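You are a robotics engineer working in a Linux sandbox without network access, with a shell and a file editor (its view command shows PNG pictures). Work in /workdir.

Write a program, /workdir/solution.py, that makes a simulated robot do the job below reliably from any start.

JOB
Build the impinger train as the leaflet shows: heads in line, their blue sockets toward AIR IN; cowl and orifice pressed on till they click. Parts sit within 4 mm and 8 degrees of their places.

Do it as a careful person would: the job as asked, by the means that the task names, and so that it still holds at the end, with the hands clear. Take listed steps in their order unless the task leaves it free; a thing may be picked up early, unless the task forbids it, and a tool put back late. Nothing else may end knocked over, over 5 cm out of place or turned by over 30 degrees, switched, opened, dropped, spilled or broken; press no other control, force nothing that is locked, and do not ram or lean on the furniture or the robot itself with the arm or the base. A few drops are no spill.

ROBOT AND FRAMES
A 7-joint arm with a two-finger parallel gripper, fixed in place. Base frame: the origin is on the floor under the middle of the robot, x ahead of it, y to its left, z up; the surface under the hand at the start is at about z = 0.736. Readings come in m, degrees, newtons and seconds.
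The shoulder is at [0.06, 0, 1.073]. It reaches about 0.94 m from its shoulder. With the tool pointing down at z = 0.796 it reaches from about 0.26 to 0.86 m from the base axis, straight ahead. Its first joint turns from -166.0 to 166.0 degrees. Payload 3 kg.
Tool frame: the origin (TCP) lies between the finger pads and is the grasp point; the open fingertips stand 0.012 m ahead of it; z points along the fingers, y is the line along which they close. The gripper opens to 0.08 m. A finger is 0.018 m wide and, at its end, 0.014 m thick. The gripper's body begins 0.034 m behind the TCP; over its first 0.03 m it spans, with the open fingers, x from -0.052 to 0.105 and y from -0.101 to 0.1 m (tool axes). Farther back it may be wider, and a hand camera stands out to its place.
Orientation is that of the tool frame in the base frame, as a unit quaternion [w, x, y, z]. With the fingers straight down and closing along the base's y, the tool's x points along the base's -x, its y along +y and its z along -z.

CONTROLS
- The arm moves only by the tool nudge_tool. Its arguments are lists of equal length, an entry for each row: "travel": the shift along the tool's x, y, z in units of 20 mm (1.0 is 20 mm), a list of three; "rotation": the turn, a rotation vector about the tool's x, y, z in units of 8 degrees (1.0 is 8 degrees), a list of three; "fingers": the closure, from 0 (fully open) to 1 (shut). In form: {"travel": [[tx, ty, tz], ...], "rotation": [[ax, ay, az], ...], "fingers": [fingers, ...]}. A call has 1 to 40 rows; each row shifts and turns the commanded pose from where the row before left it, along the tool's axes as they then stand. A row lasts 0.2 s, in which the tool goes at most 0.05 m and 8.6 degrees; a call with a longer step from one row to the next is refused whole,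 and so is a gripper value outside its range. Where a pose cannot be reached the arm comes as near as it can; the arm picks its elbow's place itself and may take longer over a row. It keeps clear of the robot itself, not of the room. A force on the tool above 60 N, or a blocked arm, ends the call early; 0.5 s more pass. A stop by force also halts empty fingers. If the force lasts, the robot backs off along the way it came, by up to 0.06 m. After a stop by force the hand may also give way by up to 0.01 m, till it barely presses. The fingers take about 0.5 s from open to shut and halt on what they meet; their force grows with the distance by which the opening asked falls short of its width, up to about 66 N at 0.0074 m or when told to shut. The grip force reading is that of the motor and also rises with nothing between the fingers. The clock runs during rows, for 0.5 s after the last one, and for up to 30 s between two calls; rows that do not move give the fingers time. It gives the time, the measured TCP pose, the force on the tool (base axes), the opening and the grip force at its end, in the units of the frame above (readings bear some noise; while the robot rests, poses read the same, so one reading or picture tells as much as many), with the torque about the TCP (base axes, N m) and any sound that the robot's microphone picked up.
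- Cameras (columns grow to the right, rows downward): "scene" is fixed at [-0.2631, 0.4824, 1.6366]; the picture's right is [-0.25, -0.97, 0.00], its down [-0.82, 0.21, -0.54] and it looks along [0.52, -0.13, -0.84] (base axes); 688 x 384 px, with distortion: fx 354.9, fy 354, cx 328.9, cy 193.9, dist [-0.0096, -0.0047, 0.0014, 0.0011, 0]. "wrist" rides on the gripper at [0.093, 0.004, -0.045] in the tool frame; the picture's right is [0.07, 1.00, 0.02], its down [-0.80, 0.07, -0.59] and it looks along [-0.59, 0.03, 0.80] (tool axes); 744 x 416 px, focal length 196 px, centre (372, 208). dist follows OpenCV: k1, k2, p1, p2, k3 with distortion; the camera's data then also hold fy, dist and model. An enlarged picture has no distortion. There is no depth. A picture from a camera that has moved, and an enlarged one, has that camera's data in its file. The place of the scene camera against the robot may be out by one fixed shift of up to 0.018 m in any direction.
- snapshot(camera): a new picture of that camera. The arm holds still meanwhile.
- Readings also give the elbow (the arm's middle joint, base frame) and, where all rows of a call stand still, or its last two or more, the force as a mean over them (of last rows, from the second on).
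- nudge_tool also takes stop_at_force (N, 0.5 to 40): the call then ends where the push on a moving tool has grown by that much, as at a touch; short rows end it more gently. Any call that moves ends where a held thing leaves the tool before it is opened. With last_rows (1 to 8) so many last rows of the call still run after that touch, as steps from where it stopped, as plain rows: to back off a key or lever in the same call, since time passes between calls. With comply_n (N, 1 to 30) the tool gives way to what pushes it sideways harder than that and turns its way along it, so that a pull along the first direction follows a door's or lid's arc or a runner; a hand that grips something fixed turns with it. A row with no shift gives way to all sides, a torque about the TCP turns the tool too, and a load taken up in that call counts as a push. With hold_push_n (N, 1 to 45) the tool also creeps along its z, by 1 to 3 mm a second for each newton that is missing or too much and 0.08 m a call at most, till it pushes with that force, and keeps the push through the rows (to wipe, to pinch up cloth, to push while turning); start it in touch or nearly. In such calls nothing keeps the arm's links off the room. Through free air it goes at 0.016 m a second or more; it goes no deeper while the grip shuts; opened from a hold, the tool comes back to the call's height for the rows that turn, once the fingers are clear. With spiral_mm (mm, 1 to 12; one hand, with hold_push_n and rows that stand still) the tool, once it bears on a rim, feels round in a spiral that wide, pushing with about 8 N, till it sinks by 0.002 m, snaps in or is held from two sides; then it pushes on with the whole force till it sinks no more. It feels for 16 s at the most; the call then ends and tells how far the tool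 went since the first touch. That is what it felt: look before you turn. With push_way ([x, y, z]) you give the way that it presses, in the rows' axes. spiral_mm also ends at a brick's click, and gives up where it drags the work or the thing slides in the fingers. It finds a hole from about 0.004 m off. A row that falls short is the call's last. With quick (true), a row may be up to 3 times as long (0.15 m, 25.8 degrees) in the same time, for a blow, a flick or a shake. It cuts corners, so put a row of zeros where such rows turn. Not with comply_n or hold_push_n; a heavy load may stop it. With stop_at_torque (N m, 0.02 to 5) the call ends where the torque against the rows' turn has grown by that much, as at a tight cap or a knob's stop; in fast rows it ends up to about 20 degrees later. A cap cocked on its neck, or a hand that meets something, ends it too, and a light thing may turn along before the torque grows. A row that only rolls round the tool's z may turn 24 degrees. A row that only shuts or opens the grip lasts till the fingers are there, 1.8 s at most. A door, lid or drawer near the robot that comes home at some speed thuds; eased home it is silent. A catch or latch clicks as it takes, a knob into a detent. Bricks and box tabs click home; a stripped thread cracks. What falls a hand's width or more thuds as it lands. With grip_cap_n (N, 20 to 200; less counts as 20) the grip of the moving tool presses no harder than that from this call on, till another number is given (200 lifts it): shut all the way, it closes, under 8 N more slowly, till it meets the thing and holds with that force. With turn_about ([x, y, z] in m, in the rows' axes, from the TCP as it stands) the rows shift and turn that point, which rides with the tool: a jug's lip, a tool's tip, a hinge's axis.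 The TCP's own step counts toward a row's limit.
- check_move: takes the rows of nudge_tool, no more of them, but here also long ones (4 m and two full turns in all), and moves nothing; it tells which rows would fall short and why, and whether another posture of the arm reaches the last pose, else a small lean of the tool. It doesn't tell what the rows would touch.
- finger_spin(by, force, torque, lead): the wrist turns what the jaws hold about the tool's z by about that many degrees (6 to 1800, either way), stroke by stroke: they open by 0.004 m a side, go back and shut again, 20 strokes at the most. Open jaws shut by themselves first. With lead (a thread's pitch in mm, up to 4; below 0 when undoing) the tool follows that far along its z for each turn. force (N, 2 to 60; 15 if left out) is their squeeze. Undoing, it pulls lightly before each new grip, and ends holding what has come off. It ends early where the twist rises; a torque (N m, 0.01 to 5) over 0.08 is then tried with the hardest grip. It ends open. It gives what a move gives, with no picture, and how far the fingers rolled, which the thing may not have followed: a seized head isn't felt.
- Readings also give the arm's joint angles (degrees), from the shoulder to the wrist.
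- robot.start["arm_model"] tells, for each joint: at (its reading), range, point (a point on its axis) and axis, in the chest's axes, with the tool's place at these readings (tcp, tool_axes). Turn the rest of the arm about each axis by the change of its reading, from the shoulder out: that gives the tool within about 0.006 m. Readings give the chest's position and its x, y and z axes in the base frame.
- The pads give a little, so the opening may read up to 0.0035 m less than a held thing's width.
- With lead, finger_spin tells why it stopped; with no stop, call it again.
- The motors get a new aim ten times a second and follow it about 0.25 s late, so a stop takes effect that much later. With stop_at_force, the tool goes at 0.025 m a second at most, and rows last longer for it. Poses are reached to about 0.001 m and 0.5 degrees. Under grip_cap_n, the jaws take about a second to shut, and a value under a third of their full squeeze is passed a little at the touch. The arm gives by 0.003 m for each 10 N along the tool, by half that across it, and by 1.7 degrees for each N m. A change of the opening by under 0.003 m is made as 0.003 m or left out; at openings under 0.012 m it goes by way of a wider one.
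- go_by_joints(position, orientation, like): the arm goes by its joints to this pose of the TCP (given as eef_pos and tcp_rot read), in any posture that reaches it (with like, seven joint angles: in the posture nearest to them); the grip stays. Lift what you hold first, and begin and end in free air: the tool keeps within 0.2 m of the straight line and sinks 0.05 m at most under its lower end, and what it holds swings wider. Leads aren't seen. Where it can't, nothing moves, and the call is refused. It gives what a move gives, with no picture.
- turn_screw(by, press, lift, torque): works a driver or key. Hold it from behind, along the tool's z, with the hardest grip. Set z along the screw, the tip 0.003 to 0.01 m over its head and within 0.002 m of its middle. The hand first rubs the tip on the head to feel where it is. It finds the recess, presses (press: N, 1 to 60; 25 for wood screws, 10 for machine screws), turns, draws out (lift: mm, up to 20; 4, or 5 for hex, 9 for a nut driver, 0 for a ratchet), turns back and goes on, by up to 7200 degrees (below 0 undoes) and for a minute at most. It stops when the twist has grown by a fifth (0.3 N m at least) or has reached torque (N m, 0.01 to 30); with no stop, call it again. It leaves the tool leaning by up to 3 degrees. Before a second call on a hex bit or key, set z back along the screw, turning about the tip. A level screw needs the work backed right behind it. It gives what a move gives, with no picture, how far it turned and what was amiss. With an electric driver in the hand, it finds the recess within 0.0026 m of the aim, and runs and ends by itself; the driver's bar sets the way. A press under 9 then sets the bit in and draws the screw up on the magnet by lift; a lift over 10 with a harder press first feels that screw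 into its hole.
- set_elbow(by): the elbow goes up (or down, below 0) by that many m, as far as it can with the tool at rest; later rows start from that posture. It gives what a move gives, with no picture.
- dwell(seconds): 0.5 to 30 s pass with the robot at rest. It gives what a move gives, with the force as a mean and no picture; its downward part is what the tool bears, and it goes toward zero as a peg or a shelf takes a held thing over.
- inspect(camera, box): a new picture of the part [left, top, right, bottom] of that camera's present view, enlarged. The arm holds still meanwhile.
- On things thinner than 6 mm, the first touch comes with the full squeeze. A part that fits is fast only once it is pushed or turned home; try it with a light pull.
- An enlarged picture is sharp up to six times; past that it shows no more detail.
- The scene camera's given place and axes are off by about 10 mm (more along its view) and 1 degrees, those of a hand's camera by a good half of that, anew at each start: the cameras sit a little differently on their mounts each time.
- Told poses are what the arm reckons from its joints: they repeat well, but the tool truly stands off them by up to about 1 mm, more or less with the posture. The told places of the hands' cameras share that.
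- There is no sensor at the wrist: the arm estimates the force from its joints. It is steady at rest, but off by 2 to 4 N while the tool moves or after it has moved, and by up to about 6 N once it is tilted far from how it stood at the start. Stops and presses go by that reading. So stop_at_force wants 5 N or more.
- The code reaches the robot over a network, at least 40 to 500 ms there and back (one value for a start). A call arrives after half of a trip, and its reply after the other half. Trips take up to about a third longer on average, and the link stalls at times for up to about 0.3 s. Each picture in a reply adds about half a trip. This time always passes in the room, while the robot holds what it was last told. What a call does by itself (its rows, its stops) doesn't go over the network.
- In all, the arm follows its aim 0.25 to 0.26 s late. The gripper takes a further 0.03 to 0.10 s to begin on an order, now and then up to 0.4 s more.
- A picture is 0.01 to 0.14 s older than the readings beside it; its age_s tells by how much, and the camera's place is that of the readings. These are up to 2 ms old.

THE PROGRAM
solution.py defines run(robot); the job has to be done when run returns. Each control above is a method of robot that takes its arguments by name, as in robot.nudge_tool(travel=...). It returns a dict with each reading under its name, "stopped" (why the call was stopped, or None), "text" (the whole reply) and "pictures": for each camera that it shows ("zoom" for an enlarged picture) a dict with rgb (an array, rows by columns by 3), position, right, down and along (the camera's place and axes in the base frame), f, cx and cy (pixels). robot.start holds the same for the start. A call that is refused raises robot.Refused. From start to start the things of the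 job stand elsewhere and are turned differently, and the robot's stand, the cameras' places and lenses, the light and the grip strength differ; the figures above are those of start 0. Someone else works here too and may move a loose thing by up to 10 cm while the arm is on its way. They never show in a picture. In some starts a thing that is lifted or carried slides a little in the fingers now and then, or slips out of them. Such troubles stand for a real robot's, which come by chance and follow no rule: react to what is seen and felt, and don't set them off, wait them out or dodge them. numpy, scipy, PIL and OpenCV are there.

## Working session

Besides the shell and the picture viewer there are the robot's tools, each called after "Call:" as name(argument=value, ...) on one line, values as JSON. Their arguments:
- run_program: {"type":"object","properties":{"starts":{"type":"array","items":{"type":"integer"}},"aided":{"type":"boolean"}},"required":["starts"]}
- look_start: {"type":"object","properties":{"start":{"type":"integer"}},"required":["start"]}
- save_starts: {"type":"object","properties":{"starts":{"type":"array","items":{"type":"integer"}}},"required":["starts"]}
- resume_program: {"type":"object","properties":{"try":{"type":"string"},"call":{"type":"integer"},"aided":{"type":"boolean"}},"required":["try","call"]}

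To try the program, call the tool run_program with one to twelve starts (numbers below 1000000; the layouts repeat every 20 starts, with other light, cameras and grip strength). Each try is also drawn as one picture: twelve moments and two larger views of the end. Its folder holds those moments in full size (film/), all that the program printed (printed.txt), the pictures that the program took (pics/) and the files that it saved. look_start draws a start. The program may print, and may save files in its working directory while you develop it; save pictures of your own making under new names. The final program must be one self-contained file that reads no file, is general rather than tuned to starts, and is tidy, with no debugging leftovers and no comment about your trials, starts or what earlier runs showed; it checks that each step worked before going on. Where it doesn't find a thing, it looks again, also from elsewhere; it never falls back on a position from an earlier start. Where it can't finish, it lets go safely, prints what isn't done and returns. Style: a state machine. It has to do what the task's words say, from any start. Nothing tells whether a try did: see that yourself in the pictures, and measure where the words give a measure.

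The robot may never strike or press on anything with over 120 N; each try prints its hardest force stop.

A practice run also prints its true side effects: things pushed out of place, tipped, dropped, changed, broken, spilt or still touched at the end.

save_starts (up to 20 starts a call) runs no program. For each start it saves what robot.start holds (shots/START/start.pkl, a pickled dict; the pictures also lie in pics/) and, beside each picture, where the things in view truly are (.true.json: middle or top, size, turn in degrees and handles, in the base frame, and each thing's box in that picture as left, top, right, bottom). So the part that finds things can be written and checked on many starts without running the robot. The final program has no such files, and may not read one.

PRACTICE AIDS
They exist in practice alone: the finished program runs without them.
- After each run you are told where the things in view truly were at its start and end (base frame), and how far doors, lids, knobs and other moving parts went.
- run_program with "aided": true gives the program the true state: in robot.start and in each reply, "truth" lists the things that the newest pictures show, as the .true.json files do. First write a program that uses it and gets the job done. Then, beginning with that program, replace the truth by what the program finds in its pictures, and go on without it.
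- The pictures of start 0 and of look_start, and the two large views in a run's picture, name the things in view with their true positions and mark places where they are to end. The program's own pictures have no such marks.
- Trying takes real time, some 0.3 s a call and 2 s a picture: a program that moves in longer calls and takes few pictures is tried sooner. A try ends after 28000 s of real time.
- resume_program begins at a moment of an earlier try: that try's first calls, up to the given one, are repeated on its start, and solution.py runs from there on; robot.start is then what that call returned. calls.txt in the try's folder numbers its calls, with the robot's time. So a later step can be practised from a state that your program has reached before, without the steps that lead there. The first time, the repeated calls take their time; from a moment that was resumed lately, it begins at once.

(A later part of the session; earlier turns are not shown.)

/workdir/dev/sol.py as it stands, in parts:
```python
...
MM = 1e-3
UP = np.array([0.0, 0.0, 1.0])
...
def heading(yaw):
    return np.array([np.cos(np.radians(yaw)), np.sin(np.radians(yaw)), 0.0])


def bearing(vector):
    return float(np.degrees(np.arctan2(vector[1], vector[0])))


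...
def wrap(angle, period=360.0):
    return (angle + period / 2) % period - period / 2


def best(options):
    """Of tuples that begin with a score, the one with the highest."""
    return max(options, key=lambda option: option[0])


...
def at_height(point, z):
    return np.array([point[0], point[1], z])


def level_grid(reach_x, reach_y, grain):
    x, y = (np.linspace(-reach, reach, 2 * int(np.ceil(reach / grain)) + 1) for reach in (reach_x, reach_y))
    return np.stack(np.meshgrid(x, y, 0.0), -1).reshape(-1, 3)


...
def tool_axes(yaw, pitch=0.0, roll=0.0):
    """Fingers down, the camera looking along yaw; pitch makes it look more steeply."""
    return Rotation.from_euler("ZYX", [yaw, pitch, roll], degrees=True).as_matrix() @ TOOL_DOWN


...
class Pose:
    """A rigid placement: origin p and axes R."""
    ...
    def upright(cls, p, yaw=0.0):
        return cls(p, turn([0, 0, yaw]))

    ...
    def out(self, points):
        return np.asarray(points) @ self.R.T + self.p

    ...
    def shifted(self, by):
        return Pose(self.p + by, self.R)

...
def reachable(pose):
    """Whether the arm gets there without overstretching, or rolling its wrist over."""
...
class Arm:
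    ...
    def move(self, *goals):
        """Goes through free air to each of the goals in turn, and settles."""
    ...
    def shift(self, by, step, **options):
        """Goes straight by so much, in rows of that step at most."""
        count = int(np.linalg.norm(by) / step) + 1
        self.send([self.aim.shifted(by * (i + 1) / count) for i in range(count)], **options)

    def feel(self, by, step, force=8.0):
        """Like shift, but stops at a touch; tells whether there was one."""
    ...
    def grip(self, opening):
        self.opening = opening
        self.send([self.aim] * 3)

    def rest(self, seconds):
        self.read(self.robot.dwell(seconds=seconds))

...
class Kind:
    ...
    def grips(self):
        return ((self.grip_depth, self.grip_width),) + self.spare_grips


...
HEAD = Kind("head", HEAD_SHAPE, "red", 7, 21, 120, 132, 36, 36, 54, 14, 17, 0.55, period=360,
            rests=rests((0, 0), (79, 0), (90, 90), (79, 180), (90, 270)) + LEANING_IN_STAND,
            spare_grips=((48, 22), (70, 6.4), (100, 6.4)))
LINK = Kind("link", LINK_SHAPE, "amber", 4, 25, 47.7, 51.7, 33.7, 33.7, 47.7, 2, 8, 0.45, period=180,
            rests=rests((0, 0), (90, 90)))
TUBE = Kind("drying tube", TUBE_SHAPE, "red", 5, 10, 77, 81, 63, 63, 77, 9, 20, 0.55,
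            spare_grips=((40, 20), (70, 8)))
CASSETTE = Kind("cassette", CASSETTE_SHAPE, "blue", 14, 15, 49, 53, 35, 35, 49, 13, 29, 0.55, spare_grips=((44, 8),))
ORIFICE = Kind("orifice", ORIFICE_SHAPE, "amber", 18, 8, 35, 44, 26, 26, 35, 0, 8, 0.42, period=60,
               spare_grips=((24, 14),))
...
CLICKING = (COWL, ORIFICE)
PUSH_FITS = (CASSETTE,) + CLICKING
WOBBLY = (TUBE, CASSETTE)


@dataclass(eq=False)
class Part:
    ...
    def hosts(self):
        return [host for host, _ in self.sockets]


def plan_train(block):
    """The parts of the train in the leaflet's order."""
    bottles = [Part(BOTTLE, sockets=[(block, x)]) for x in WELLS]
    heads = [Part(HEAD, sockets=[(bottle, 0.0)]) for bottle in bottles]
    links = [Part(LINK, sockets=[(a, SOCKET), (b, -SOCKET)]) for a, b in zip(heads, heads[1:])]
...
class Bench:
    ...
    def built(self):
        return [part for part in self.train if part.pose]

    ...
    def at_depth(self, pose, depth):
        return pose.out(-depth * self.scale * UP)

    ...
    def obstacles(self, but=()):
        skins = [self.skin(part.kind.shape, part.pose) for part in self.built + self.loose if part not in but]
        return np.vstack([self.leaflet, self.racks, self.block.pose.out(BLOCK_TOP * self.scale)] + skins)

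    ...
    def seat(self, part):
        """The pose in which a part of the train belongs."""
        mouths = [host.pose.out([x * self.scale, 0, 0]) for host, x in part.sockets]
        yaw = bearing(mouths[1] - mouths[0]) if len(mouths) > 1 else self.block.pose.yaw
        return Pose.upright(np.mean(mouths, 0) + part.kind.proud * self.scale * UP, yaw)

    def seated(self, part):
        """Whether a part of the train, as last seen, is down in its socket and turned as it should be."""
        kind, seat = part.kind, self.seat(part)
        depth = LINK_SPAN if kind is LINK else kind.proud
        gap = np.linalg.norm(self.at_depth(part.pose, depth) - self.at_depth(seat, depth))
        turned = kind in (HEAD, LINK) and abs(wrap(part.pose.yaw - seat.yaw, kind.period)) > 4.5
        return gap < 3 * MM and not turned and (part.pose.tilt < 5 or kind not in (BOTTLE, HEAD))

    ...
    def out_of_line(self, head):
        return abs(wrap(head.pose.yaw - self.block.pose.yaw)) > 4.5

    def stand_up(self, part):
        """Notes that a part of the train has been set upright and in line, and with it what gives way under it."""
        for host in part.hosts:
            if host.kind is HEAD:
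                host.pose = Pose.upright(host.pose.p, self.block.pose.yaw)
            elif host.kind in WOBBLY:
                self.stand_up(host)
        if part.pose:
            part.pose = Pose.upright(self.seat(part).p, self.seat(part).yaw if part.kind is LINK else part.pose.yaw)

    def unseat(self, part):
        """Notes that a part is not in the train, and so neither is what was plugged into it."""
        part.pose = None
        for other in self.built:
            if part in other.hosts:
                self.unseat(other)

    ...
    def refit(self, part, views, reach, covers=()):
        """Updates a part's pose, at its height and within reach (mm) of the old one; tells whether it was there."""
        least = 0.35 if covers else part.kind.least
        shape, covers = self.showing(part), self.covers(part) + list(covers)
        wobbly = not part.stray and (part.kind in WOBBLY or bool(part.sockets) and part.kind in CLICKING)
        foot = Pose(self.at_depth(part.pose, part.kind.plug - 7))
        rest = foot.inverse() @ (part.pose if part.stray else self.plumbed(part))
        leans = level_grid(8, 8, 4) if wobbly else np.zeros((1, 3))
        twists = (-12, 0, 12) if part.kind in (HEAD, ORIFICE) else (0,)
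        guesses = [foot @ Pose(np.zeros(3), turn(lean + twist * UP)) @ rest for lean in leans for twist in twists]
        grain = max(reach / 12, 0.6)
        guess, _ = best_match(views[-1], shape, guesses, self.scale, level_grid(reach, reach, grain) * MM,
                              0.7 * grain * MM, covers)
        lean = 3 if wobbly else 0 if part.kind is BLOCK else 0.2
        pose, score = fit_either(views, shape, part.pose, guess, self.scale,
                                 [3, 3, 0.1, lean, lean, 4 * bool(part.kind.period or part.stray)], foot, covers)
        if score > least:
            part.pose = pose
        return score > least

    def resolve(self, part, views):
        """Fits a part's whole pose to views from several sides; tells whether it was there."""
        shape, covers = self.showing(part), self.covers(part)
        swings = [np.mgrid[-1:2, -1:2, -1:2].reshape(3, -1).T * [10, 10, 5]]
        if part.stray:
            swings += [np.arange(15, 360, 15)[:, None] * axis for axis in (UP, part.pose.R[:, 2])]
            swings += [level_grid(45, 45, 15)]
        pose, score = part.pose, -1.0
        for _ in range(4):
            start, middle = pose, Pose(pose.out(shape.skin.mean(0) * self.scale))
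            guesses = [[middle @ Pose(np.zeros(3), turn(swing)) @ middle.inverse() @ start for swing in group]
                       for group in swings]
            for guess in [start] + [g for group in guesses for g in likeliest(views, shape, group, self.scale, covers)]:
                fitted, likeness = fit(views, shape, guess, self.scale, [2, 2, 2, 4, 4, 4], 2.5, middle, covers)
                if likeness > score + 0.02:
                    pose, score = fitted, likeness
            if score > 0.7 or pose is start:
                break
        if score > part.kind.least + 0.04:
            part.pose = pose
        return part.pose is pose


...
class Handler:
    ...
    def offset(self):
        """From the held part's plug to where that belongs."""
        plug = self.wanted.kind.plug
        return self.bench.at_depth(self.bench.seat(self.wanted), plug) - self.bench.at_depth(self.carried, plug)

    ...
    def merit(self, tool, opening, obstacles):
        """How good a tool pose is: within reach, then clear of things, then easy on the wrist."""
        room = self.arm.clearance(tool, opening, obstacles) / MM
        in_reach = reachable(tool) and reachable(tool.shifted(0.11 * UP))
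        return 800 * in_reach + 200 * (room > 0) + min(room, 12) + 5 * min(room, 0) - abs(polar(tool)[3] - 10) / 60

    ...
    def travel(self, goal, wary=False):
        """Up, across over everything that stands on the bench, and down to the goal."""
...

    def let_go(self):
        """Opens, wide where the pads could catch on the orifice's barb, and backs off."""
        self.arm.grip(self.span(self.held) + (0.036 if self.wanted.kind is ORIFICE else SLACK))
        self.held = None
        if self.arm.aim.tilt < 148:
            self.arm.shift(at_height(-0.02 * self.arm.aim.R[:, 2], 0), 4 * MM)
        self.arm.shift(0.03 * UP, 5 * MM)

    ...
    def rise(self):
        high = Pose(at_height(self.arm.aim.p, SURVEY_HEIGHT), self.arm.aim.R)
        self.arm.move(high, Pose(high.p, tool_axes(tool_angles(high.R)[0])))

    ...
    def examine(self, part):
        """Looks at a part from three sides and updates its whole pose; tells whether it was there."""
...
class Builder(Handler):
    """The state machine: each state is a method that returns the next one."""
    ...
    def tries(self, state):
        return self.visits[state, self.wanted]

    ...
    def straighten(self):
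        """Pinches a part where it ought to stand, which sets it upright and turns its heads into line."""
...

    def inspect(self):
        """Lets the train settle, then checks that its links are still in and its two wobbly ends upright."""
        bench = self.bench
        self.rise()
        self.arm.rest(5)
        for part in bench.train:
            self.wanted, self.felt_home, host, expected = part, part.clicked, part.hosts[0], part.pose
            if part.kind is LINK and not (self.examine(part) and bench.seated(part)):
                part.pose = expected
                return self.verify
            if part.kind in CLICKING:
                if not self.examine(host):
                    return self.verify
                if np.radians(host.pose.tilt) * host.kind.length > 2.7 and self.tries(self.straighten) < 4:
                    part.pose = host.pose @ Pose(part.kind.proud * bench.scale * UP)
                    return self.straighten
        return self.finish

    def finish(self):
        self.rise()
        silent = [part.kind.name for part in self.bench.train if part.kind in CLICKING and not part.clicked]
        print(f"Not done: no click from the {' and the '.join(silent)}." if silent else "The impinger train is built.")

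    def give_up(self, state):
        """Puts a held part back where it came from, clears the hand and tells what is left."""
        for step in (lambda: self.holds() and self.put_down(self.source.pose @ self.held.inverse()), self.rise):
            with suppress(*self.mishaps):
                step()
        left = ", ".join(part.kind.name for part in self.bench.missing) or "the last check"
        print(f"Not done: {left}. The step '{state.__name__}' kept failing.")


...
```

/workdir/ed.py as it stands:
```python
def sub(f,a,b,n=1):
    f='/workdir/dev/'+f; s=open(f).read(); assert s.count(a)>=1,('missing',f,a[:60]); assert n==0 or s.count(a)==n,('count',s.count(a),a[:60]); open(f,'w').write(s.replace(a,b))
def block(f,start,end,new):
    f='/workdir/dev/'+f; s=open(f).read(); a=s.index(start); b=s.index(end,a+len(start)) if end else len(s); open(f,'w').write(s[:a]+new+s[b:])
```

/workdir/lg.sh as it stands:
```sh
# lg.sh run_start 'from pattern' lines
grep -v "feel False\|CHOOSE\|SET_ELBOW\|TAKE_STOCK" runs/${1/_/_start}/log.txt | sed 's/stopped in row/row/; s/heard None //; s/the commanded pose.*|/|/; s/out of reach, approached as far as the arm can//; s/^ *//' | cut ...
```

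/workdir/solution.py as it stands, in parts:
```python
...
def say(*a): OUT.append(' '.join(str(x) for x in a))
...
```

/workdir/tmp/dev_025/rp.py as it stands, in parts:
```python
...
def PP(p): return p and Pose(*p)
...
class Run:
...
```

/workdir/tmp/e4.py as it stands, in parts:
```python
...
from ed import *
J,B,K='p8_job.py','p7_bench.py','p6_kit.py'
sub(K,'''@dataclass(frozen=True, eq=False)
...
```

```bash
cd /workdir && bash lg.sh 029_73 "CARRY orifice 14" 400 130 | grep -v "grip\|STOP row.*touch\|PRESS\|RELEASE\|LIFT\|ALIGN" | sed 's/ True / T /; s/None //' | head -150
```

```text
#417 t660 CARRY orifice 14 
#419 held [0.42, 0.42, 0.43] [-0.7 0.1 -0.2] [0.1 0.1] tilt 0.8
#420 refit drying tube T [0.09, 0.91] tilt 8.1 seat [-9.1 5.6 -0.7]
#422 held [0.48, 0.48, 0.54] [-0.7 0.1 -0.2] [0.1 0.1] tilt 0.6
#423 refit drying tube T [0.9, 0.9] tilt 7.9 seat [-9.3 5.0 -0.6]
#423 t668 INSERT orifice 14 [17  0  1]
#429 feel T off [-0.7 0.7 -0.0] F [0.8 -1.7 0.2]
#431 t680 VERIFY orifice 14 
#433 refit orifice T [0.09, 0.49] tilt 7.5 seat [-7.6 1.4 -0.2]
#439 resolve orifice T 0.59 tilt 1.4 seat [-6.9 1.5 -1.0]
#439 t693 INSPECT orifice 14 
#447 resolve link T 0.82 tilt 1.5 seat [-0.7 0.4 -1.0]
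#453 resolve link T 0.79 tilt 0.4 seat [-0.6 -1.6 -0.8]
#459 resolve link T 0.82 tilt 1.0 seat [4.2 -1.4 -1.2]
#459 t743 VERIFY link 10 
#461 refit link T [0.06, 0.49] tilt 0.0 seat [2.8 -2.8 -0.0]
#467 resolve link T 0.8 tilt 9.2 seat [5.4 -5.0 -1.4]
#467 t758 APPROACH link 10 
#469 refit link T [0.73, 0.74] tilt 9.2 seat [5.8 -4.9 -1.4]
#472 refit link T [0.7, 0.73] tilt 9.2 seat [5.9 -4.7 -1.4]
#472 t766 PICK link 10 [111   0   0]
#476 t773 CARRY link 10 
#478 held [0.71, 0.72, 0.62] [0.3 0.4 -1.4] [8.9 0.4] tilt 0.8
#479 refit head T [0.45, 0.73] tilt 0.0 seat [0.3 -0.2 -0.0]
#479 refit head T [0.03, 0.86] tilt 0.0 seat [3.9 0.2 0.0]
#481 held [0.63, 0.66, 0.65] [0.2 0.3 -1.6] [8.9 0.9] tilt 0.5
#482 refit head T [0.73, 0.66] tilt 0.0 seat [0.4 -0.2 -0.0]
#482 refit head T [0.7, 0.77] tilt 0.0 seat [2.3 1.1 0.0]
#482 t778 INSERT link 10 [110   9   0]
#486 feel T off [-0.7 -0.1 -15.2] F [0.1 -1.0 2.1]
#486 t784 WITHDRAW link 10 
#487 t786 CARRY link 10 
#489 held [0.61, 0.61, 0.71] [-3.2 0.1 -2.9] [0.0 0.7] tilt 8.4
#490 refit head T [0.75, 0.75] tilt 0.1 seat [0.3 -0.2 -0.0]
#490 refit head T [0.82, 0.73] tilt 0.0 seat [2.2 0.1 0.0]
#492 held [0.61, 0.63, 0.67] [-2.9 1.2 -1.6] [3.0 0.5] tilt 3.3
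#494 held [0.59, 0.68, 0.65] [0.3 1.0 -1.0] [8.9 0.3] tilt 6.2
#496 held [0.59, 0.7, 0.7] [0.3 1.0 -1.3] [8.9 0.2] tilt 0.6
#497 refit head T [0.69, 0.69] tilt 0.1 seat [0.3 -0.2 -0.0]
#497 refit head T [0.72, 0.84] tilt 0.0 seat [0.6 1.4 0.0]
#497 t795 INSERT link 10 [109   8   0]
#503 feel T off [1.0 -2.7 -1.8] F [0.2 1.1 0.9]
#505 t807 VERIFY link 10 
#508 refit link T [0.8, 0.8] tilt 0.0 seat [0.3 0.2 0.0]
#509 refit head T [0.62, 0.62] tilt 0.1 seat [1.5 0.0 -0.0]
#509 refit head T [0.41, 0.41] tilt 0.0 seat [-0.3 1.2 0.0]
#509 t810 STRAIGHTEN link 10 
#518 t830 VERIFY link 10 
#520 refit link T [0.41, 0.6] tilt 0.0 seat [2.8 -2.7 0.0]
#526 resolve link T 0.81 tilt 8.8 seat [3.5 -4.2 -1.3]
#526 t843 APPROACH link 10 
#528 refit link T [0.71, 0.76] tilt 8.8 seat [3.9 -3.6 -1.3]
#531 refit link T [0.71, 0.74] tilt 8.8 seat [4.0 -3.5 -1.3]
#531 t852 PICK link 10 [110   0   0]
#535 t858 CARRY link 10 
#537 held [0.64, 0.56, 0.55] [0.2 0.4 -1.6] [8.4 1.7] tilt 1.4
#538 refit head T [0.74, 0.74] tilt 0.0 seat [0.2 -0.5 -0.0]
#538 refit head T [0.03, 0.87] tilt 0.0 seat [3.1 -0.3 0.0]
#540 held [0.62, 0.61, 0.56] [0.2 0.3 -1.7] [8.4 1.6] tilt 0.3
#541 refit head T [0.75, 0.72] tilt 0.0 seat [0.3 -0.5 -0.0]
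#541 refit head T [0.7, 0.77] tilt 0.0 seat [0.7 0.2 0.0]
#541 t864 INSERT link 10 [110   8   2]
#545 feel T off [-1.0 2.0 -15.5] F [0.8 -0.1 1.8]
#545 t870 WITHDRAW link 10 
#546 t871 CARRY link 10 
#548 held [0.64, 0.65, 0.65] [0.2 0.4 -1.7] [8.4 1.5] tilt 0.4
#549 refit head T [0.74, 0.74] tilt 0.0 seat [0.2 -0.9 -0.0]
#549 refit head T [0.78, 0.86] tilt 0.0 seat [3.2 -0.5 0.0]
#551 held [0.64, 0.65, 0.64] [0.2 0.4 -1.6] [8.4 1.4] tilt 0.1
#552 refit head T [0.72, 0.72] tilt 0.0 seat [0.3 -0.9 -0.0]
#552 refit head T [0.67, 0.75] tilt 0.0 seat [0.5 0.0 0.0]
#552 t877 INSERT link 10 [110   8   1]
#556 feel T off [1.3 0.6 -15.7] F [-1.5 -0.3 0.7]
#556 t882 WITHDRAW link 10 
#557 t884 CARRY link 10 
#559 held [0.64, 0.64, 0.66] [0.2 0.3 -1.8] [8.4 1.4] tilt 0.2
#560 refit head T [0.72, 0.72] tilt 0.0 seat [-0.2 -0.2 -0.0]
#560 refit head T [0.85, 0.85] tilt 0.0 seat [1.8 -0.2 0.0]
#562 held [0.64, 0.66, 0.56] [0.2 0.3 -1.8] [8.4 1.1] tilt 0.5
#563 refit head T [0.73, 0.71] tilt 0.1 seat [-0.2 -0.2 -0.0]
#563 refit head T [0.71, 0.82] tilt 0.0 seat [-0.4 1.3 0.0]
#563 t889 INSERT link 10 [111   8   2]
#567 feel T off [-3.0 -0.3 -15.8] F [0.3 -0.2 0.7]
#567 t894 WITHDRAW link 10 
#568 t896 CARRY link 10 
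#570 held [0.64, 0.65, 0.6] [0.2 0.3 -1.8] [8.4 1.3] tilt 0.3
#571 refit head T [0.73, 0.74] tilt 0.1 seat [-0.1 -0.3 -0.0]
#571 refit head T [0.87, 0.87] tilt 0.0 seat [-1.4 0.4 0.0]
#573 held [0.65, 0.66, 0.58] [0.2 0.3 -1.6] [8.4 1.2] tilt 0.3
#574 refit head T [0.76, 0.71] tilt 0.1 seat [-0.1 -0.3 -0.0]
#574 refit head T [0.82, 0.79] tilt 0.0 seat [-1.3 0.4 0.0]
#574 t902 INSERT link 10 [111   8   2]
#580 feel T off [0.1 -3.5 -2.6] F [-1.5 1.1 0.5]
bear 1:-2.6 3:-2.6 4:-2.2 6:-2.1 7:-2.1 8:-1.8 6:-1.8
#588 t920 VERIFY link 10 
#590 refit link T [0.49, 0.49] tilt 0.0 seat [0.4 1.1 0.0]
#591 refit head T [0.71, 0.71] tilt 0.1 seat [1.3 0.8 -0.0]
#591 refit head T [0.37, 0.37] tilt 0.0 seat [-0.5 1.4 0.0]
#591 t922 STRAIGHTEN link 10 
#600 t942 VERIFY link 10 
#602 refit link False [0.4, 0.44] tilt 0.0 seat [0.0 0.0 0.0]
#608 resolve link T 0.73 tilt 9.0 seat [3.4 -4.7 -1.2]
#608 t955 APPROACH link 10 
#610 refit link T [0.57, 0.64] tilt 0.0 seat [2.5 -0.5 -0.7]
#613 refit link T [0.63, 0.75] tilt 0.0 seat [3.3 -0.1 -0.7]
#613 t965 PICK link 10 [-72   0   0]
#615 t968 RECOVER link 10 
#617 t971 APPROACH link 10 
#619 refit link T [0.66, 0.66] tilt 0.0 seat [2.6 -0.3 -0.7]
#622 refit link T [0.64, 0.64] tilt 0.0 seat [2.8 -0.3 -0.7]
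#622 t982 PICK link 10 [109   0   0]
#626 t988 CARRY link 10 
#628 held [0.76, 0.77, 0.68] [0.0 0.3 -2.0] [-0.1 0.8] tilt 1.0
#629 refit head T [0.83, 0.83] tilt 0.0 seat [1.8 0.5 -0.0]
#629 refit head T [0.09, 0.58] tilt 0.0 seat [6.0 0.6 0.0]
#631 held [0.71, 0.71, 0.68] [0.0 0.2 -2.0] [-0.1 0.8] tilt 0.1
#632 refit head T [0.85, 0.81] tilt 0.0 seat [1.8 0.5 -0.0]
#632 refit head T [0.53, 0.53] tilt 0.0 seat [6.3 1.8 0.0]
#632 t999 INSERT link 10 [-71   0   1]
#636 feel T off [0.8 -4.1 -13.3] F [0.0 0.7 0.3]
#636 t1006 WITHDRAW link 10 
#637 t1007 CARRY link 10 
#639 held [0.74, 0.74, 0.72] [0.1 0.2 -2.1] [-0.1 0.7] tilt 0.1
#640 refit head T [0.83, 0.83] tilt 0.0 seat [2.0 0.7 -0.0]
#640 refit head T [0.59, 0.66] tilt 0.0 seat [4.0 0.2 0.0]
#642 held [0.71, 0.71, 0.66] [0.0 0.3 -2.0] [-0.1 0.9] tilt 0.3
#643 refit head T [0.85, 0.84] tilt 0.0 seat [2.0 0.7 -0.0]
#643 refit head T [0.45, 0.64] tilt 0.0 seat [-0.1 1.7 0.0]
#643 t1013 INSERT link 10 [-71   0   1]
#649 feel T off [-3.4 0.9 0.7] F [-1.0 0.3 0.9]
#651 t1025 VERIFY link 10 
#653 refit link T [0.78, 0.78] tilt 0.0 seat [-1.0 0.2 0.0]
#654 refit head T [0.42, 0.52] tilt 0.0 seat [-0.6 0.6 -0.0]
#654 refit head T [0.5, 0.5] tilt 0.0 seat [-0.4 2.1 0.0]
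#654 t1028 STRAIGHTEN link 10 
#663 t1045 VERIFY link 10 
#665 refit link T [0.16, 0.6] tilt 0.0 seat [7.0 -2.3 0.0]
#671 resolve link T 0.73 tilt 5.7 seat [7.7 -1.2 -1.7]
#671 t1058 APPROACH link 10 
#673 refit link T [0.46, 0.49] tilt 5.7 seat [7.8 -0.6 -1.7]
#676 refit link T [0.58, 0.37] tilt 5.7 seat [8.1 -0.5 -1.7]
#676 t1067 PICK link 10 [110   0   0]
#680 t1073 CARRY link 10 
#682 held [0.7, 0.68, 0.54] [0.7 0.6 -1.7] [2.8 -3.3] tilt 1.6
#683 refit head T [0.73, 0.73] tilt 0.0 seat [0.5 0.2 -0.0]
#683 refit head T [0.03, 0.7] tilt 0.0 seat [3.0 0.5 0.0]
#686 held [0.78, 0.85, 0.78] [0.8 0.2 -2.1] [2.7 -3.7] tilt 0.5
#687 refit head T [0.7, 0.68] tilt 0.1 seat [0.5 0.1 -0.0]
#687 refit head T [0.4, 0.47] tilt 0.0 seat [0.7 3.4 0.0]
#687 t1085 INSERT link 10 [-72   3  -3]
```

```bash
cd /workdir; for x in "029_71 4" "029_76 7" "029_77 7" "027_25 5"; do set -- $x; echo == $x; bash lg.sh $1 "ALIGN head $2" 26 130 | grep "held\|feel\|refit head\|resolve" | head -7; done; grep -l "STRAIGHTEN link\|STRAIGHTEN cass" runs/*/log.txt; bash lg.sh 029_77 "PICK bottle 0" 8 150
```

```text
== 029_71 4
#148 held None [0.73, 0.73, 0.73] [0.4 -0.4 -13.1] [-0.2 -0.0] tilt 0.3
#155 feel True off [-0.6 -0.1 0.2] F [1.0 -1.4 0.8]
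#159 refit head True [0.94, 0.94] tilt 0.0 seat [1.3 -0.4 -0.0]
#165 resolve head True 0.9 tilt 0.3 seat [1.1 -0.1 0.1]
#167 refit head True [0.93, 0.93] tilt 0.3 seat [1.2 0.5 0.1]
#170 refit head True [0.94, 0.93] tilt 0.2 seat [1.3 0.7 0.1]
#176 held None [0.71, 0.71, 0.71] [0.6 -0.5 -13.1] [0.4 0.1] tilt 0.2
== 029_76 7
#224 held None [0.8, 0.8, 0.84] [0.7 0.1 -12.9] [0.1 -0.2] tilt 0.3
#231 feel True off [-0.7 -0.7 -0.4] F [-0.2 -1.0 1.0]
#235 refit head True [0.9, 0.9] tilt 0.0 seat [0.5 0.3 0.0]
#242 resolve head True 0.94 tilt 0.2 seat [0.4 0.4 -0.3]
#244 refit head True [0.91, 0.91] tilt 0.2 seat [0.2 0.3 -0.3]
#247 refit head True [0.94, 0.94] tilt 0.1 seat [-0.2 -0.1 -0.2]
#254 held None [0.71, 0.71, 0.79] [0.5 0.2 -12.1] [0.2 0.5] tilt 0.6
== 029_77 7
#333 held None [0.82, 0.82, 0.83] [0.3 0.1 -12.9] [-0.1 0.5] tilt 0.2
#340 feel True off [-0.9 -0.5 0.0] F [-0.7 -0.6 2.6]
#344 refit head True [0.93, 0.93] tilt 0.0 seat [0.9 0.6 0.0]
#350 resolve head True 0.93 tilt 1.3 seat [0.5 0.6 0.0]
#352 refit head True [0.91, 0.93] tilt 1.3 seat [0.4 0.7 0.1]
#355 refit head True [0.9, 0.92] tilt 1.2 seat [0.4 0.6 0.1]
#361 held None [0.23, 0.7, 0.76] [0.6 -0.1 -8.4] [0.1 0.0] tilt 1.0
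== 027_25 5
#175 held None [0.77, 0.78, 0.83] [0.7 0.2 -13.4] [0.0 0.1] err [-0.2 1.1 2.1] tilt 0.2/0 dyaw 0.1
#182 feel True off [-0.5 -0.0 -0.4] F [-1.3 0.6 0.2]
#187 refit head True [0.93, 0.93] err [-0.2 0.7 2.1] tilt 0.0/0 dyaw 0.1 seat [0.3 0.1 0.0]
#193 resolve head True 0.97 err [0.1 1.0 1.8] tilt 0.3/0 dyaw 0.2 seat [0.4 -0.0 -0.3]
#195 refit head True [0.94, 0.94] err [-0.0 0.5 1.8] tilt 0.3/0 dyaw 0.2 seat [0.4 -0.4 -0.2]
#198 refit head True [0.88, 0.87] err [0.0 0.6 1.9] tilt 0.3/0 dyaw 0.0 seat [0.5 -0.4 -0.2]
#204 held None [0.79, 0.79, 0.82] [0.2 0.1 -14.0] [0.2 -0.2] err [-0.7 0.7 1.8] tilt 0.1/0 dyaw -0.4
runs/020_start29/log.txt
runs/021_start26/log.txt
runs/029_start73/log.txt
#39 t66 PICK bottle 0 [14  0  0]
#42 grip 27.9
#42 t71 LIFT bottle 0 
#43 t72 CARRY bottle 0 
#44 STOP row 4: the held thing left the tool; | F [0.3 0.2 0.6] w 0.0 [491.0 315.5 929.4] 
#44 t73 RECOVER bottle 0 
#45 grip 8.1
#46 t76 SURVEY bottle 0 
```

```bash
cd /workdir && cat > dev/t_hy.py <<'E'
from rp import *
for d in sorted(glob.glob('runs/029_start*'))+['runs/027_start25']:
    R=Run(d); out=[]
    for e in R.E:
        if e['ev']=='state' and e['state']=='release' and 4<=e['wanted']<8:
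            i=e['wanted']; by=PP(e['block']).yaw
            nxt=next(x for x in R.E[[id(x) for x in R.E].index(id(e))+1:] if x['ev'] in('resolve',) or x['ev']=='state' and x['state']=='choose')
            y=PP(nxt['train'][i]).yaw
            if nxt['ev']=='resolve':
                c=next(x for x in R.E[[id(x) for x in R.E].index(id(nxt))+1:] if x['ev']=='state'); y=PP(c['train'][i] or c['loose'][-1][1]).yaw
            out.append('%d:%.1f>%.1f'%(i,wrap((PP(e['tool'])@PP(e['held'])).yaw-by),wrap(y-by)))
    print(d[5:],*out)
E
python3 dev/t_hy.py; sed -n '/^HEAD_SHAPE/,/^LINK_SHAPE/p' dev/p3_shapes.py; grep -n "SLACK =\|SOCKET =\|LINK_SPAN =" dev/p*.py
```

```text
029_start70 4:-0.2>-0.1 5:0.3>-0.1 6:0.1>-0.2 7:-0.1>-0.3
029_start71 4:120.4>120.1 4:0.7>0.5 5:-0.8>-0.5 6:-0.2>-0.3 7:-0.2>-0.4
029_start72 4:0.4>0.4 5:0.1>-0.1 6:-0.4>-0.4 7:-0.2>-0.2
029_start73 4:-0.1>-0.3 5:-0.3>-0.7 6:-0.2>-0.5 7:0.1>-0.3
029_start74 4:0.1>0.1 5:-0.2>-0.2 6:-0.1>0.1 7:-0.1>-0.4
029_start75 4:-0.0>0.1 5:0.1>0.2 6:-0.1>-0.1 7:-0.4>-0.5
029_start76 4:0.2>0.5 5:0.0>0.1 6:0.2>0.1 7:135.2>135.2 7:0.2>0.1
029_start77 4:-0.3>-0.6 5:0.2>-0.0 6:0.3>0.2 7:149.9>149.9 7:-0.3>-0.3
029_start78 4:0.1>0.0 5:0.3>0.4 6:0.3>0.4 7:-0.5>-0.3
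029_start79 4:-0.1>-0.5 5:-0.1>-0.3 6:-0.1>-0.0 7:-0.1>-0.3
029_start80 4:0.3>-0.3 5:0.0>-0.2 6:0.1>0.2 7:-0.7>-1.0
029_start81 4:-0.1>-0.1 5:-0.0>0.3 6:-0.3>0.1 7:0.4>0.3
027_start25 4:-0.0>0.5 5:45.5>45.6 5:0.1>0.1 6:-0.5>-0.2 7:-0.4>-0.2
HEAD_SHAPE = Shape(
    [Prism(polygon(7.9, SOCKET), -0.7, -14, RED, "fs"), Prism(polygon(7.9, -SOCKET), -0.7, -14, BLUE, "fs"),
     Prism(rectangle(40, 17), -15, -28, ends="--", spacing=30), Prism(polygon(15), -29, -36, ends="-f"),
     Prism(polygon(11.3), -36, -53, ends="-f"), Prism(polygon(3.2), -53, -117, ends="--", spacing=5)],
    [Ring(4.4, -2.4, -BRIGHT, x, sunk=True) for x in (SOCKET, -SOCKET)])
LINK_SHAPE = Shape(
dev/p1_geom.py:18:SLACK = 9 * MM  # how much wider than a part the fingers open
dev/p3_shapes.py:120:SOCKET = 13.0
dev/p3_shapes.py:121:LINK_SPAN = 21.0
```

```bash
cd /workdir && sed -n '/def see_sockets/,/^# ---.*the job/p;/def insert/,/def push_home/p' dev/p8_job.py
```

```text
    def see_sockets(self, reach):
        """Adds a picture of what takes the part to the views, and updates the seat from all of them."""
        hosts = self.wanted.hosts
        points = np.vstack([self.bench.skin(self.bench.showing(host), host.pose) for host in hosts])
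        self.views.append(self.arm.look(points, 0.012))
        covers = [(self.wanted.kind.shape, self.wanted.pose or self.carried)]
        return all([self.bench.refit(host, self.views, reach, covers) for host in hosts])

    def see_lifted(self, host):
        """Tells whether what takes the held part stands higher than it should."""
        shape, covers = self.bench.showing(host), [(self.wanted.kind.shape, self.carried)]
        view = self.arm.look(self.bench.skin(shape, host.pose), 0.02)
        shifts = np.mgrid[-2:2.1:0.5, -2:2.1:0.5, 0:11].reshape(3, -1).T * MM
        pose, score = best_match(view, shape, [host.pose], self.bench.scale, shifts, 0.7 * MM, covers)
        return score > 0.45 and pose.p[2] - host.pose.p[2] > 3.5 * MM

    def see_heads_in_line(self):
        """Tells whether the heads that the wanted part was plugged into have stayed in line."""
        if self.wanted.hosts[0].kind is not HEAD:
            return True
        self.views = []
        self.see_sockets(2)
        return not any(self.bench.out_of_line(head) for head in self.wanted.hosts)


# ---------------------------------------------------------------- the job
    def insert(self):
        """Lowers the part till it touches; if that is on the rim, it tries again, later a little to each side."""
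        arm, kind, scale = self.arm, self.wanted.kind, self.bench.scale
        entry = (kind.plug - kind.proud) * scale
        forward, sideways = self.NUDGES[(self.tries(self.insert) - 1) % len(self.NUDGES)]
        aside = turn(tool_angles(arm.aim.R)[0] * UP) @ [forward, sideways, 0] * MM
        self.unloaded, arm.heard = arm.force[2], ""
        touched = any(arm.feel(self.offset() + aside + (entry + gap * MM) * UP, 3 * MM) for gap in (10, 5, 1.5))
        for height, step in ((entry - 4 * MM, MM), (3 * MM, 3 * MM), (-6 * MM, MM)):
            way = self.offset()[2] + height
            touched = touched or (way < 0 and arm.feel(way * UP, step, 7.0))
        if not self.holds():
            return self.recover
        entered = touched and self.offset()[2] > -min(entry - 2.5 * MM, 21 * scale)
        return self.press if entered or "snap" in arm.heard else self.withdraw

    def withdraw(self):
        """Draws the part off the rim; if the head comes up with the cassette, that was in after all."""
        arm = self.arm
        if self.wanted.kind is CASSETTE:
            arm.shift(11 * MM * UP, 4 * MM)
            if self.see_lifted(self.wanted.hosts[0]):
                arm.feel(-11 * MM * UP, 2 * MM)
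                return self.press
        arm.shift(max((self.offset() + self.hover)[2], 0.005) * UP, 4 * MM)
        return self.carry

    def press(self):
        """Pushes the part the rest of the way: gently if it merely sticks, firmly if it is a push fit."""
        part = self.wanted
        if part.kind not in PUSH_FITS or self.held.tilt < 145:
            self.bear(self.offset, lambda: self.offset()[2] > -2 * MM, 14)
        elif part.kind is CASSETTE:
            self.bear(self.offset, lambda: self.offset()[2] > -0.7 * MM, 48)
        else:
            if part.hosts[0].pose.tilt > 2.5:
                self.bench.stand_up(part)
            self.bear(self.offset, lambda: "snap" in self.arm.heard, 48)
        part.clicked = "snap" in self.arm.heard
        return self.release

    def release(self):
        part = self.wanted
        self.felt_home = part.clicked or abs(self.offset()[2]) < 2.5 * MM
        part.pose = Pose.upright(self.bench.seat(part).p, self.carried.yaw)
        self.let_go()
        return self.verify

    def verify(self):
        """Looks whether the part stayed in its seat; in doubt, from three more sides."""
        arm, bench, part = self.arm, self.bench, self.wanted
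        expected, self.last_seen, self.views = part.pose, part.pose.p, []
        hand_upright = arm.aim.tilt > 158
        if hand_upright:
            arm.opening = arm.FULL_OPENING * 0.7
            arm.move(self.vantage(arm.aim.shifted(0.05 * UP)))
        if not (hand_upright and self.see(part, 6) and bench.seated(part) and part.pose.tilt < 3.5):
            part.pose = expected
            seen = self.examine(part)
            if not seen and part.kind in CLICKING and not self.examine(part.hosts[0]):
                bench.unseat(part.hosts[0])
                return self.choose
            if not (bench.seated(part) if seen else self.felt_home) and not part.clicked:
                if seen and part.kind in PUSH_FITS and bench.started(part) and self.tries(self.push_home) < 2:
                    return self.push_home
                bench.loose += [Part(part.kind, part.pose, part.sockets)] if seen else []
                bench.unseat(part)
                return self.choose if seen else self.survey
        leaning = part.kind in WOBBLY + CLICKING and part.pose.tilt > 3.5
        if (leaning or not self.see_heads_in_line()) and self.tries(self.straighten) < 3:
            return self.straighten
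        if part.kind in CLICKING and not part.clicked and self.tries(self.push_home) < 2:
            return self.push_home
        return self.choose

    def straighten(self):
        """Pinches a part where it ought to stand, which sets it upright and turns its heads into line."""
        arm, bench, part = self.arm, self.bench, self.wanted
        leaning = part.pose.tilt > 2 and part.kind is not LINK
        yaw = bearing(part.pose.R[:, 2]) + 90 if leaning else bench.block.pose.yaw
        bench.stand_up(part)
        arm.opening, obstacles = part.kind.grip_width * bench.scale + 0.04, bench.obstacles(but=[part])
        tools = {side: Pose(bench.at_depth(part.pose, part.kind.grip_depth), tool_axes(yaw + side))
                 for side in range(0, 360, 180 if part.kind is LINK else 30)}
        _, tool = best((self.merit(tool, arm.opening, obstacles) - abs(wrap(side, 180)), tool)
                       for side, tool in tools.items())
        self.travel(tool.shifted(0.04 * UP))
        arm.feel(tool.p - arm.tool.p, 3 * MM)
        for gap in (24, 18, 12, 6, 0):
            arm.grip(part.kind.grip_width * bench.scale + gap * MM)
        arm.grip(arm.opening + 0.036)
        arm.shift(0.03 * UP, 5 * MM)
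        return self.verify

    def push_home(self):
```

```bash
cd /workdir && python3 - <<'E'
from ed import *
sub('p6_kit.py','''WOBBLY = (TUBE, CASSETTE)
''','''WOBBLY = (TUBE, CASSETTE)
PINCHES = {HEAD: (-6, 13), ORIFICE: (27, 20)}  # (depth, width) for setting it straight: by its sockets, by the tube
''')
sub('p6_kit.py','''        return [host for host, _ in self.sockets]
''','''        return [host for host, _ in self.sockets]

    @property
    def heads(self):
        """The heads that carry it."""
        return [head for host in self.hosts for head in ([host] if host.kind is HEAD else host.heads)]
''')
block('p7_bench.py','    def stand_up(self, part):','    def unseat','''    def leans(self, part):
        return np.radians(part.pose.tilt) * part.kind.length > 2.7

    def stand_up(self, part):
        """Notes that a head has been turned into line, or a part on it set upright with all that is under it."""
        if part.kind is HEAD:
            part.pose = Pose.upright(part.pose.p, self.block.pose.yaw)
        else:
            self.stand_up(part.hosts[0])
            part.pose = part.pose and Pose.upright(self.seat(part).p, part.pose.yaw)

''')
sub('p7_bench.py','''twists = (-12, 0, 12) if part.kind in (HEAD, ORIFICE) else (0,)''','''twists = range(-24, 25, 12) if part.kind in (HEAD, ORIFICE) else (0,)''')
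sub('p7_bench.py','''            swings += [level_grid(45, 45, 15)]
''','''            swings += [level_grid(45, 45, 15)]
        elif part.kind is HEAD:
            swings += [np.arange(-48, 49, 12)[:, None] * UP]
''')
sub('p8_job.py','''            touched = touched or (way < 0 and arm.feel(way * UP, step, 7.0))
''','''            touched = touched or (way < 0 and arm.feel(way * UP, step, 7.0))
            if not touched:
                self.right_host()
''')
sub('p8_job.py','''        part = self.wanted
        if part.kind not in PUSH_FITS or''','''        part = self.wanted
        self.right_host()
        if part.kind not in PUSH_FITS or''')
sub('p8_job.py','''            if part.hosts[0].pose.tilt > 2.5:
                self.bench.stand_up(part)
''','')
sub('p8_job.py','''    def let_go(self):''','''    def right_host(self):
        """With the held part's plug in it, draws a leaning tube or cassette upright."""
        if self.wanted.kind in CLICKING and self.wanted.hosts[0].pose.tilt > 2.5:
            self.bench.stand_up(self.wanted)
            self.arm.shift(at_height(self.offset(), 0), 2 * MM)

    def let_go(self):''')
block('p8_job.py','    def straighten(self):','        arm.grip(arm.opening + 0.036)','''    def straighten(self):
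        """Pinches a head, or what stands on it, where that ought to be: this sets it upright and in line."""
        arm, bench = self.arm, self.bench
        head = max(self.wanted.heads, key=bench.out_of_line)
        part = ([head] + [other for other in bench.built if other.heads == [head]])[-1]
        depth, width = PINCHES.get(part.kind, part.kind.grips[0])
        yaw, squeeze = (bench.block.pose.yaw, 3) if bench.out_of_line(head) else (bearing(part.pose.R[:, 2]) + 90, 0)
        bench.stand_up(part)
        arm.opening, obstacles = width * bench.scale + 0.04, bench.obstacles(but=[part])
        tools = {side: Pose(bench.at_depth(part.pose, depth), tool_axes(yaw + side))
                 for side in range(0, 360, 180 if part is head else 30)}
        _, tool = best((self.merit(tool, arm.opening, obstacles) - abs(wrap(side, 180)), tool)
                       for side, tool in tools.items())
        self.travel(tool.shifted(0.06 * UP))
        blocked = arm.feel(tool.p - arm.tool.p, 3 * MM)
        for gap in () if blocked else (24, 18, 12, 6, -squeeze):
            arm.grip(width * bench.scale + gap * MM)
''')
block('p8_job.py','    def inspect(self):','    def give_up','''    def inspect(self):
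        """Lets the train settle, then checks that its heads are in line, its links in and its wobbly ends upright."""
        bench = self.bench
        self.rise()
        self.arm.rest(5)
        for part in bench.train:
            self.wanted, self.felt_home, host, expected = part, part.clicked, part.hosts[0], part.pose
            may_straighten = self.tries(self.straighten) < 4
            if part.kind is HEAD:
                self.examine(part)
            elif part.kind is LINK:
                if may_straighten and any(bench.out_of_line(head) for head in part.heads):
                    return self.straighten
                if not (self.examine(part) and bench.seated(part)):
                    part.pose = expected
                    return self.verify
            elif part.kind in CLICKING:
                if not self.examine(host):
                    return self.verify
                if may_straighten and bench.leans(host):
                    part.pose = host.pose @ Pose(part.kind.proud * bench.scale * UP)
                    return self.straighten
        return self.finish

    def finish(self):
        self.rise()
        faults = "; ".join(self.bench.faults())
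        print(f"Not done: {faults}." if faults else "The impinger train is built.")

''')
sub('p7_bench.py','''    def stand_up(self, part):''','''    def faults(self):
        """What is amiss with the whole train, as last seen and heard."""
        for part in self.train:
            if part.kind is HEAD and self.out_of_line(part):
                yield "a head is out of line"
            if part.kind in WOBBLY and self.leans(part):
                yield f"the {part.kind.name} leans"
            if part.kind in CLICKING and not part.clicked:
                yield f"no click from the {part.kind.name}"

    def stand_up(self, part):''')
E
cat > dev/turn.py <<'E'

# ---- dev: turns heads and tips the tube on purpose, to practise the recovery
_release=Builder.release
def release(s):
    i=s.bench.train.index(s.wanted); side=heading(s.bench.block.pose.yaw+90)*(1 if int(abs(s.arm.mount.p.sum())*1e7)%2 else -1)
    if s.tries(s.release)==1:
        if i in SKEW: say('SKEW'); s.arm.shift(SKEW[i]*MM*side,MM)
        if i==11 and TIP:
            say('TIP'); r=_release(s); G['tip']=side; return r
    return _release(s)
_choose=Builder.choose
def choose(s):
    side=G.pop('tip',None)
    if side is not None:
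        arm=s.arm; p=s.bench.train[11].pose; arm.opening=0.034; t=Pose(p.p+4*MM*UP,tool_axes(s.bench.block.pose.yaw))
        if not reachable(t): t=Pose(t.p,tool_axes(s.bench.block.pose.yaw+180))
        s.travel(t.shifted(.04*UP)); arm.move(t); arm.shift(15*MM*side,MM); arm.shift(.03*UP,3*MM)
    return _choose(s)
Builder.release=release; Builder.choose=choose; choose.__name__='choose'
SKEW={9:4.5,13:5}; TIP=True
E
bash build.sh spy && cat dev/turn.py >> solution.py && python3 -c "import solution"; awk 'length>120' dev/sol.py
```

```text
(no output)
```

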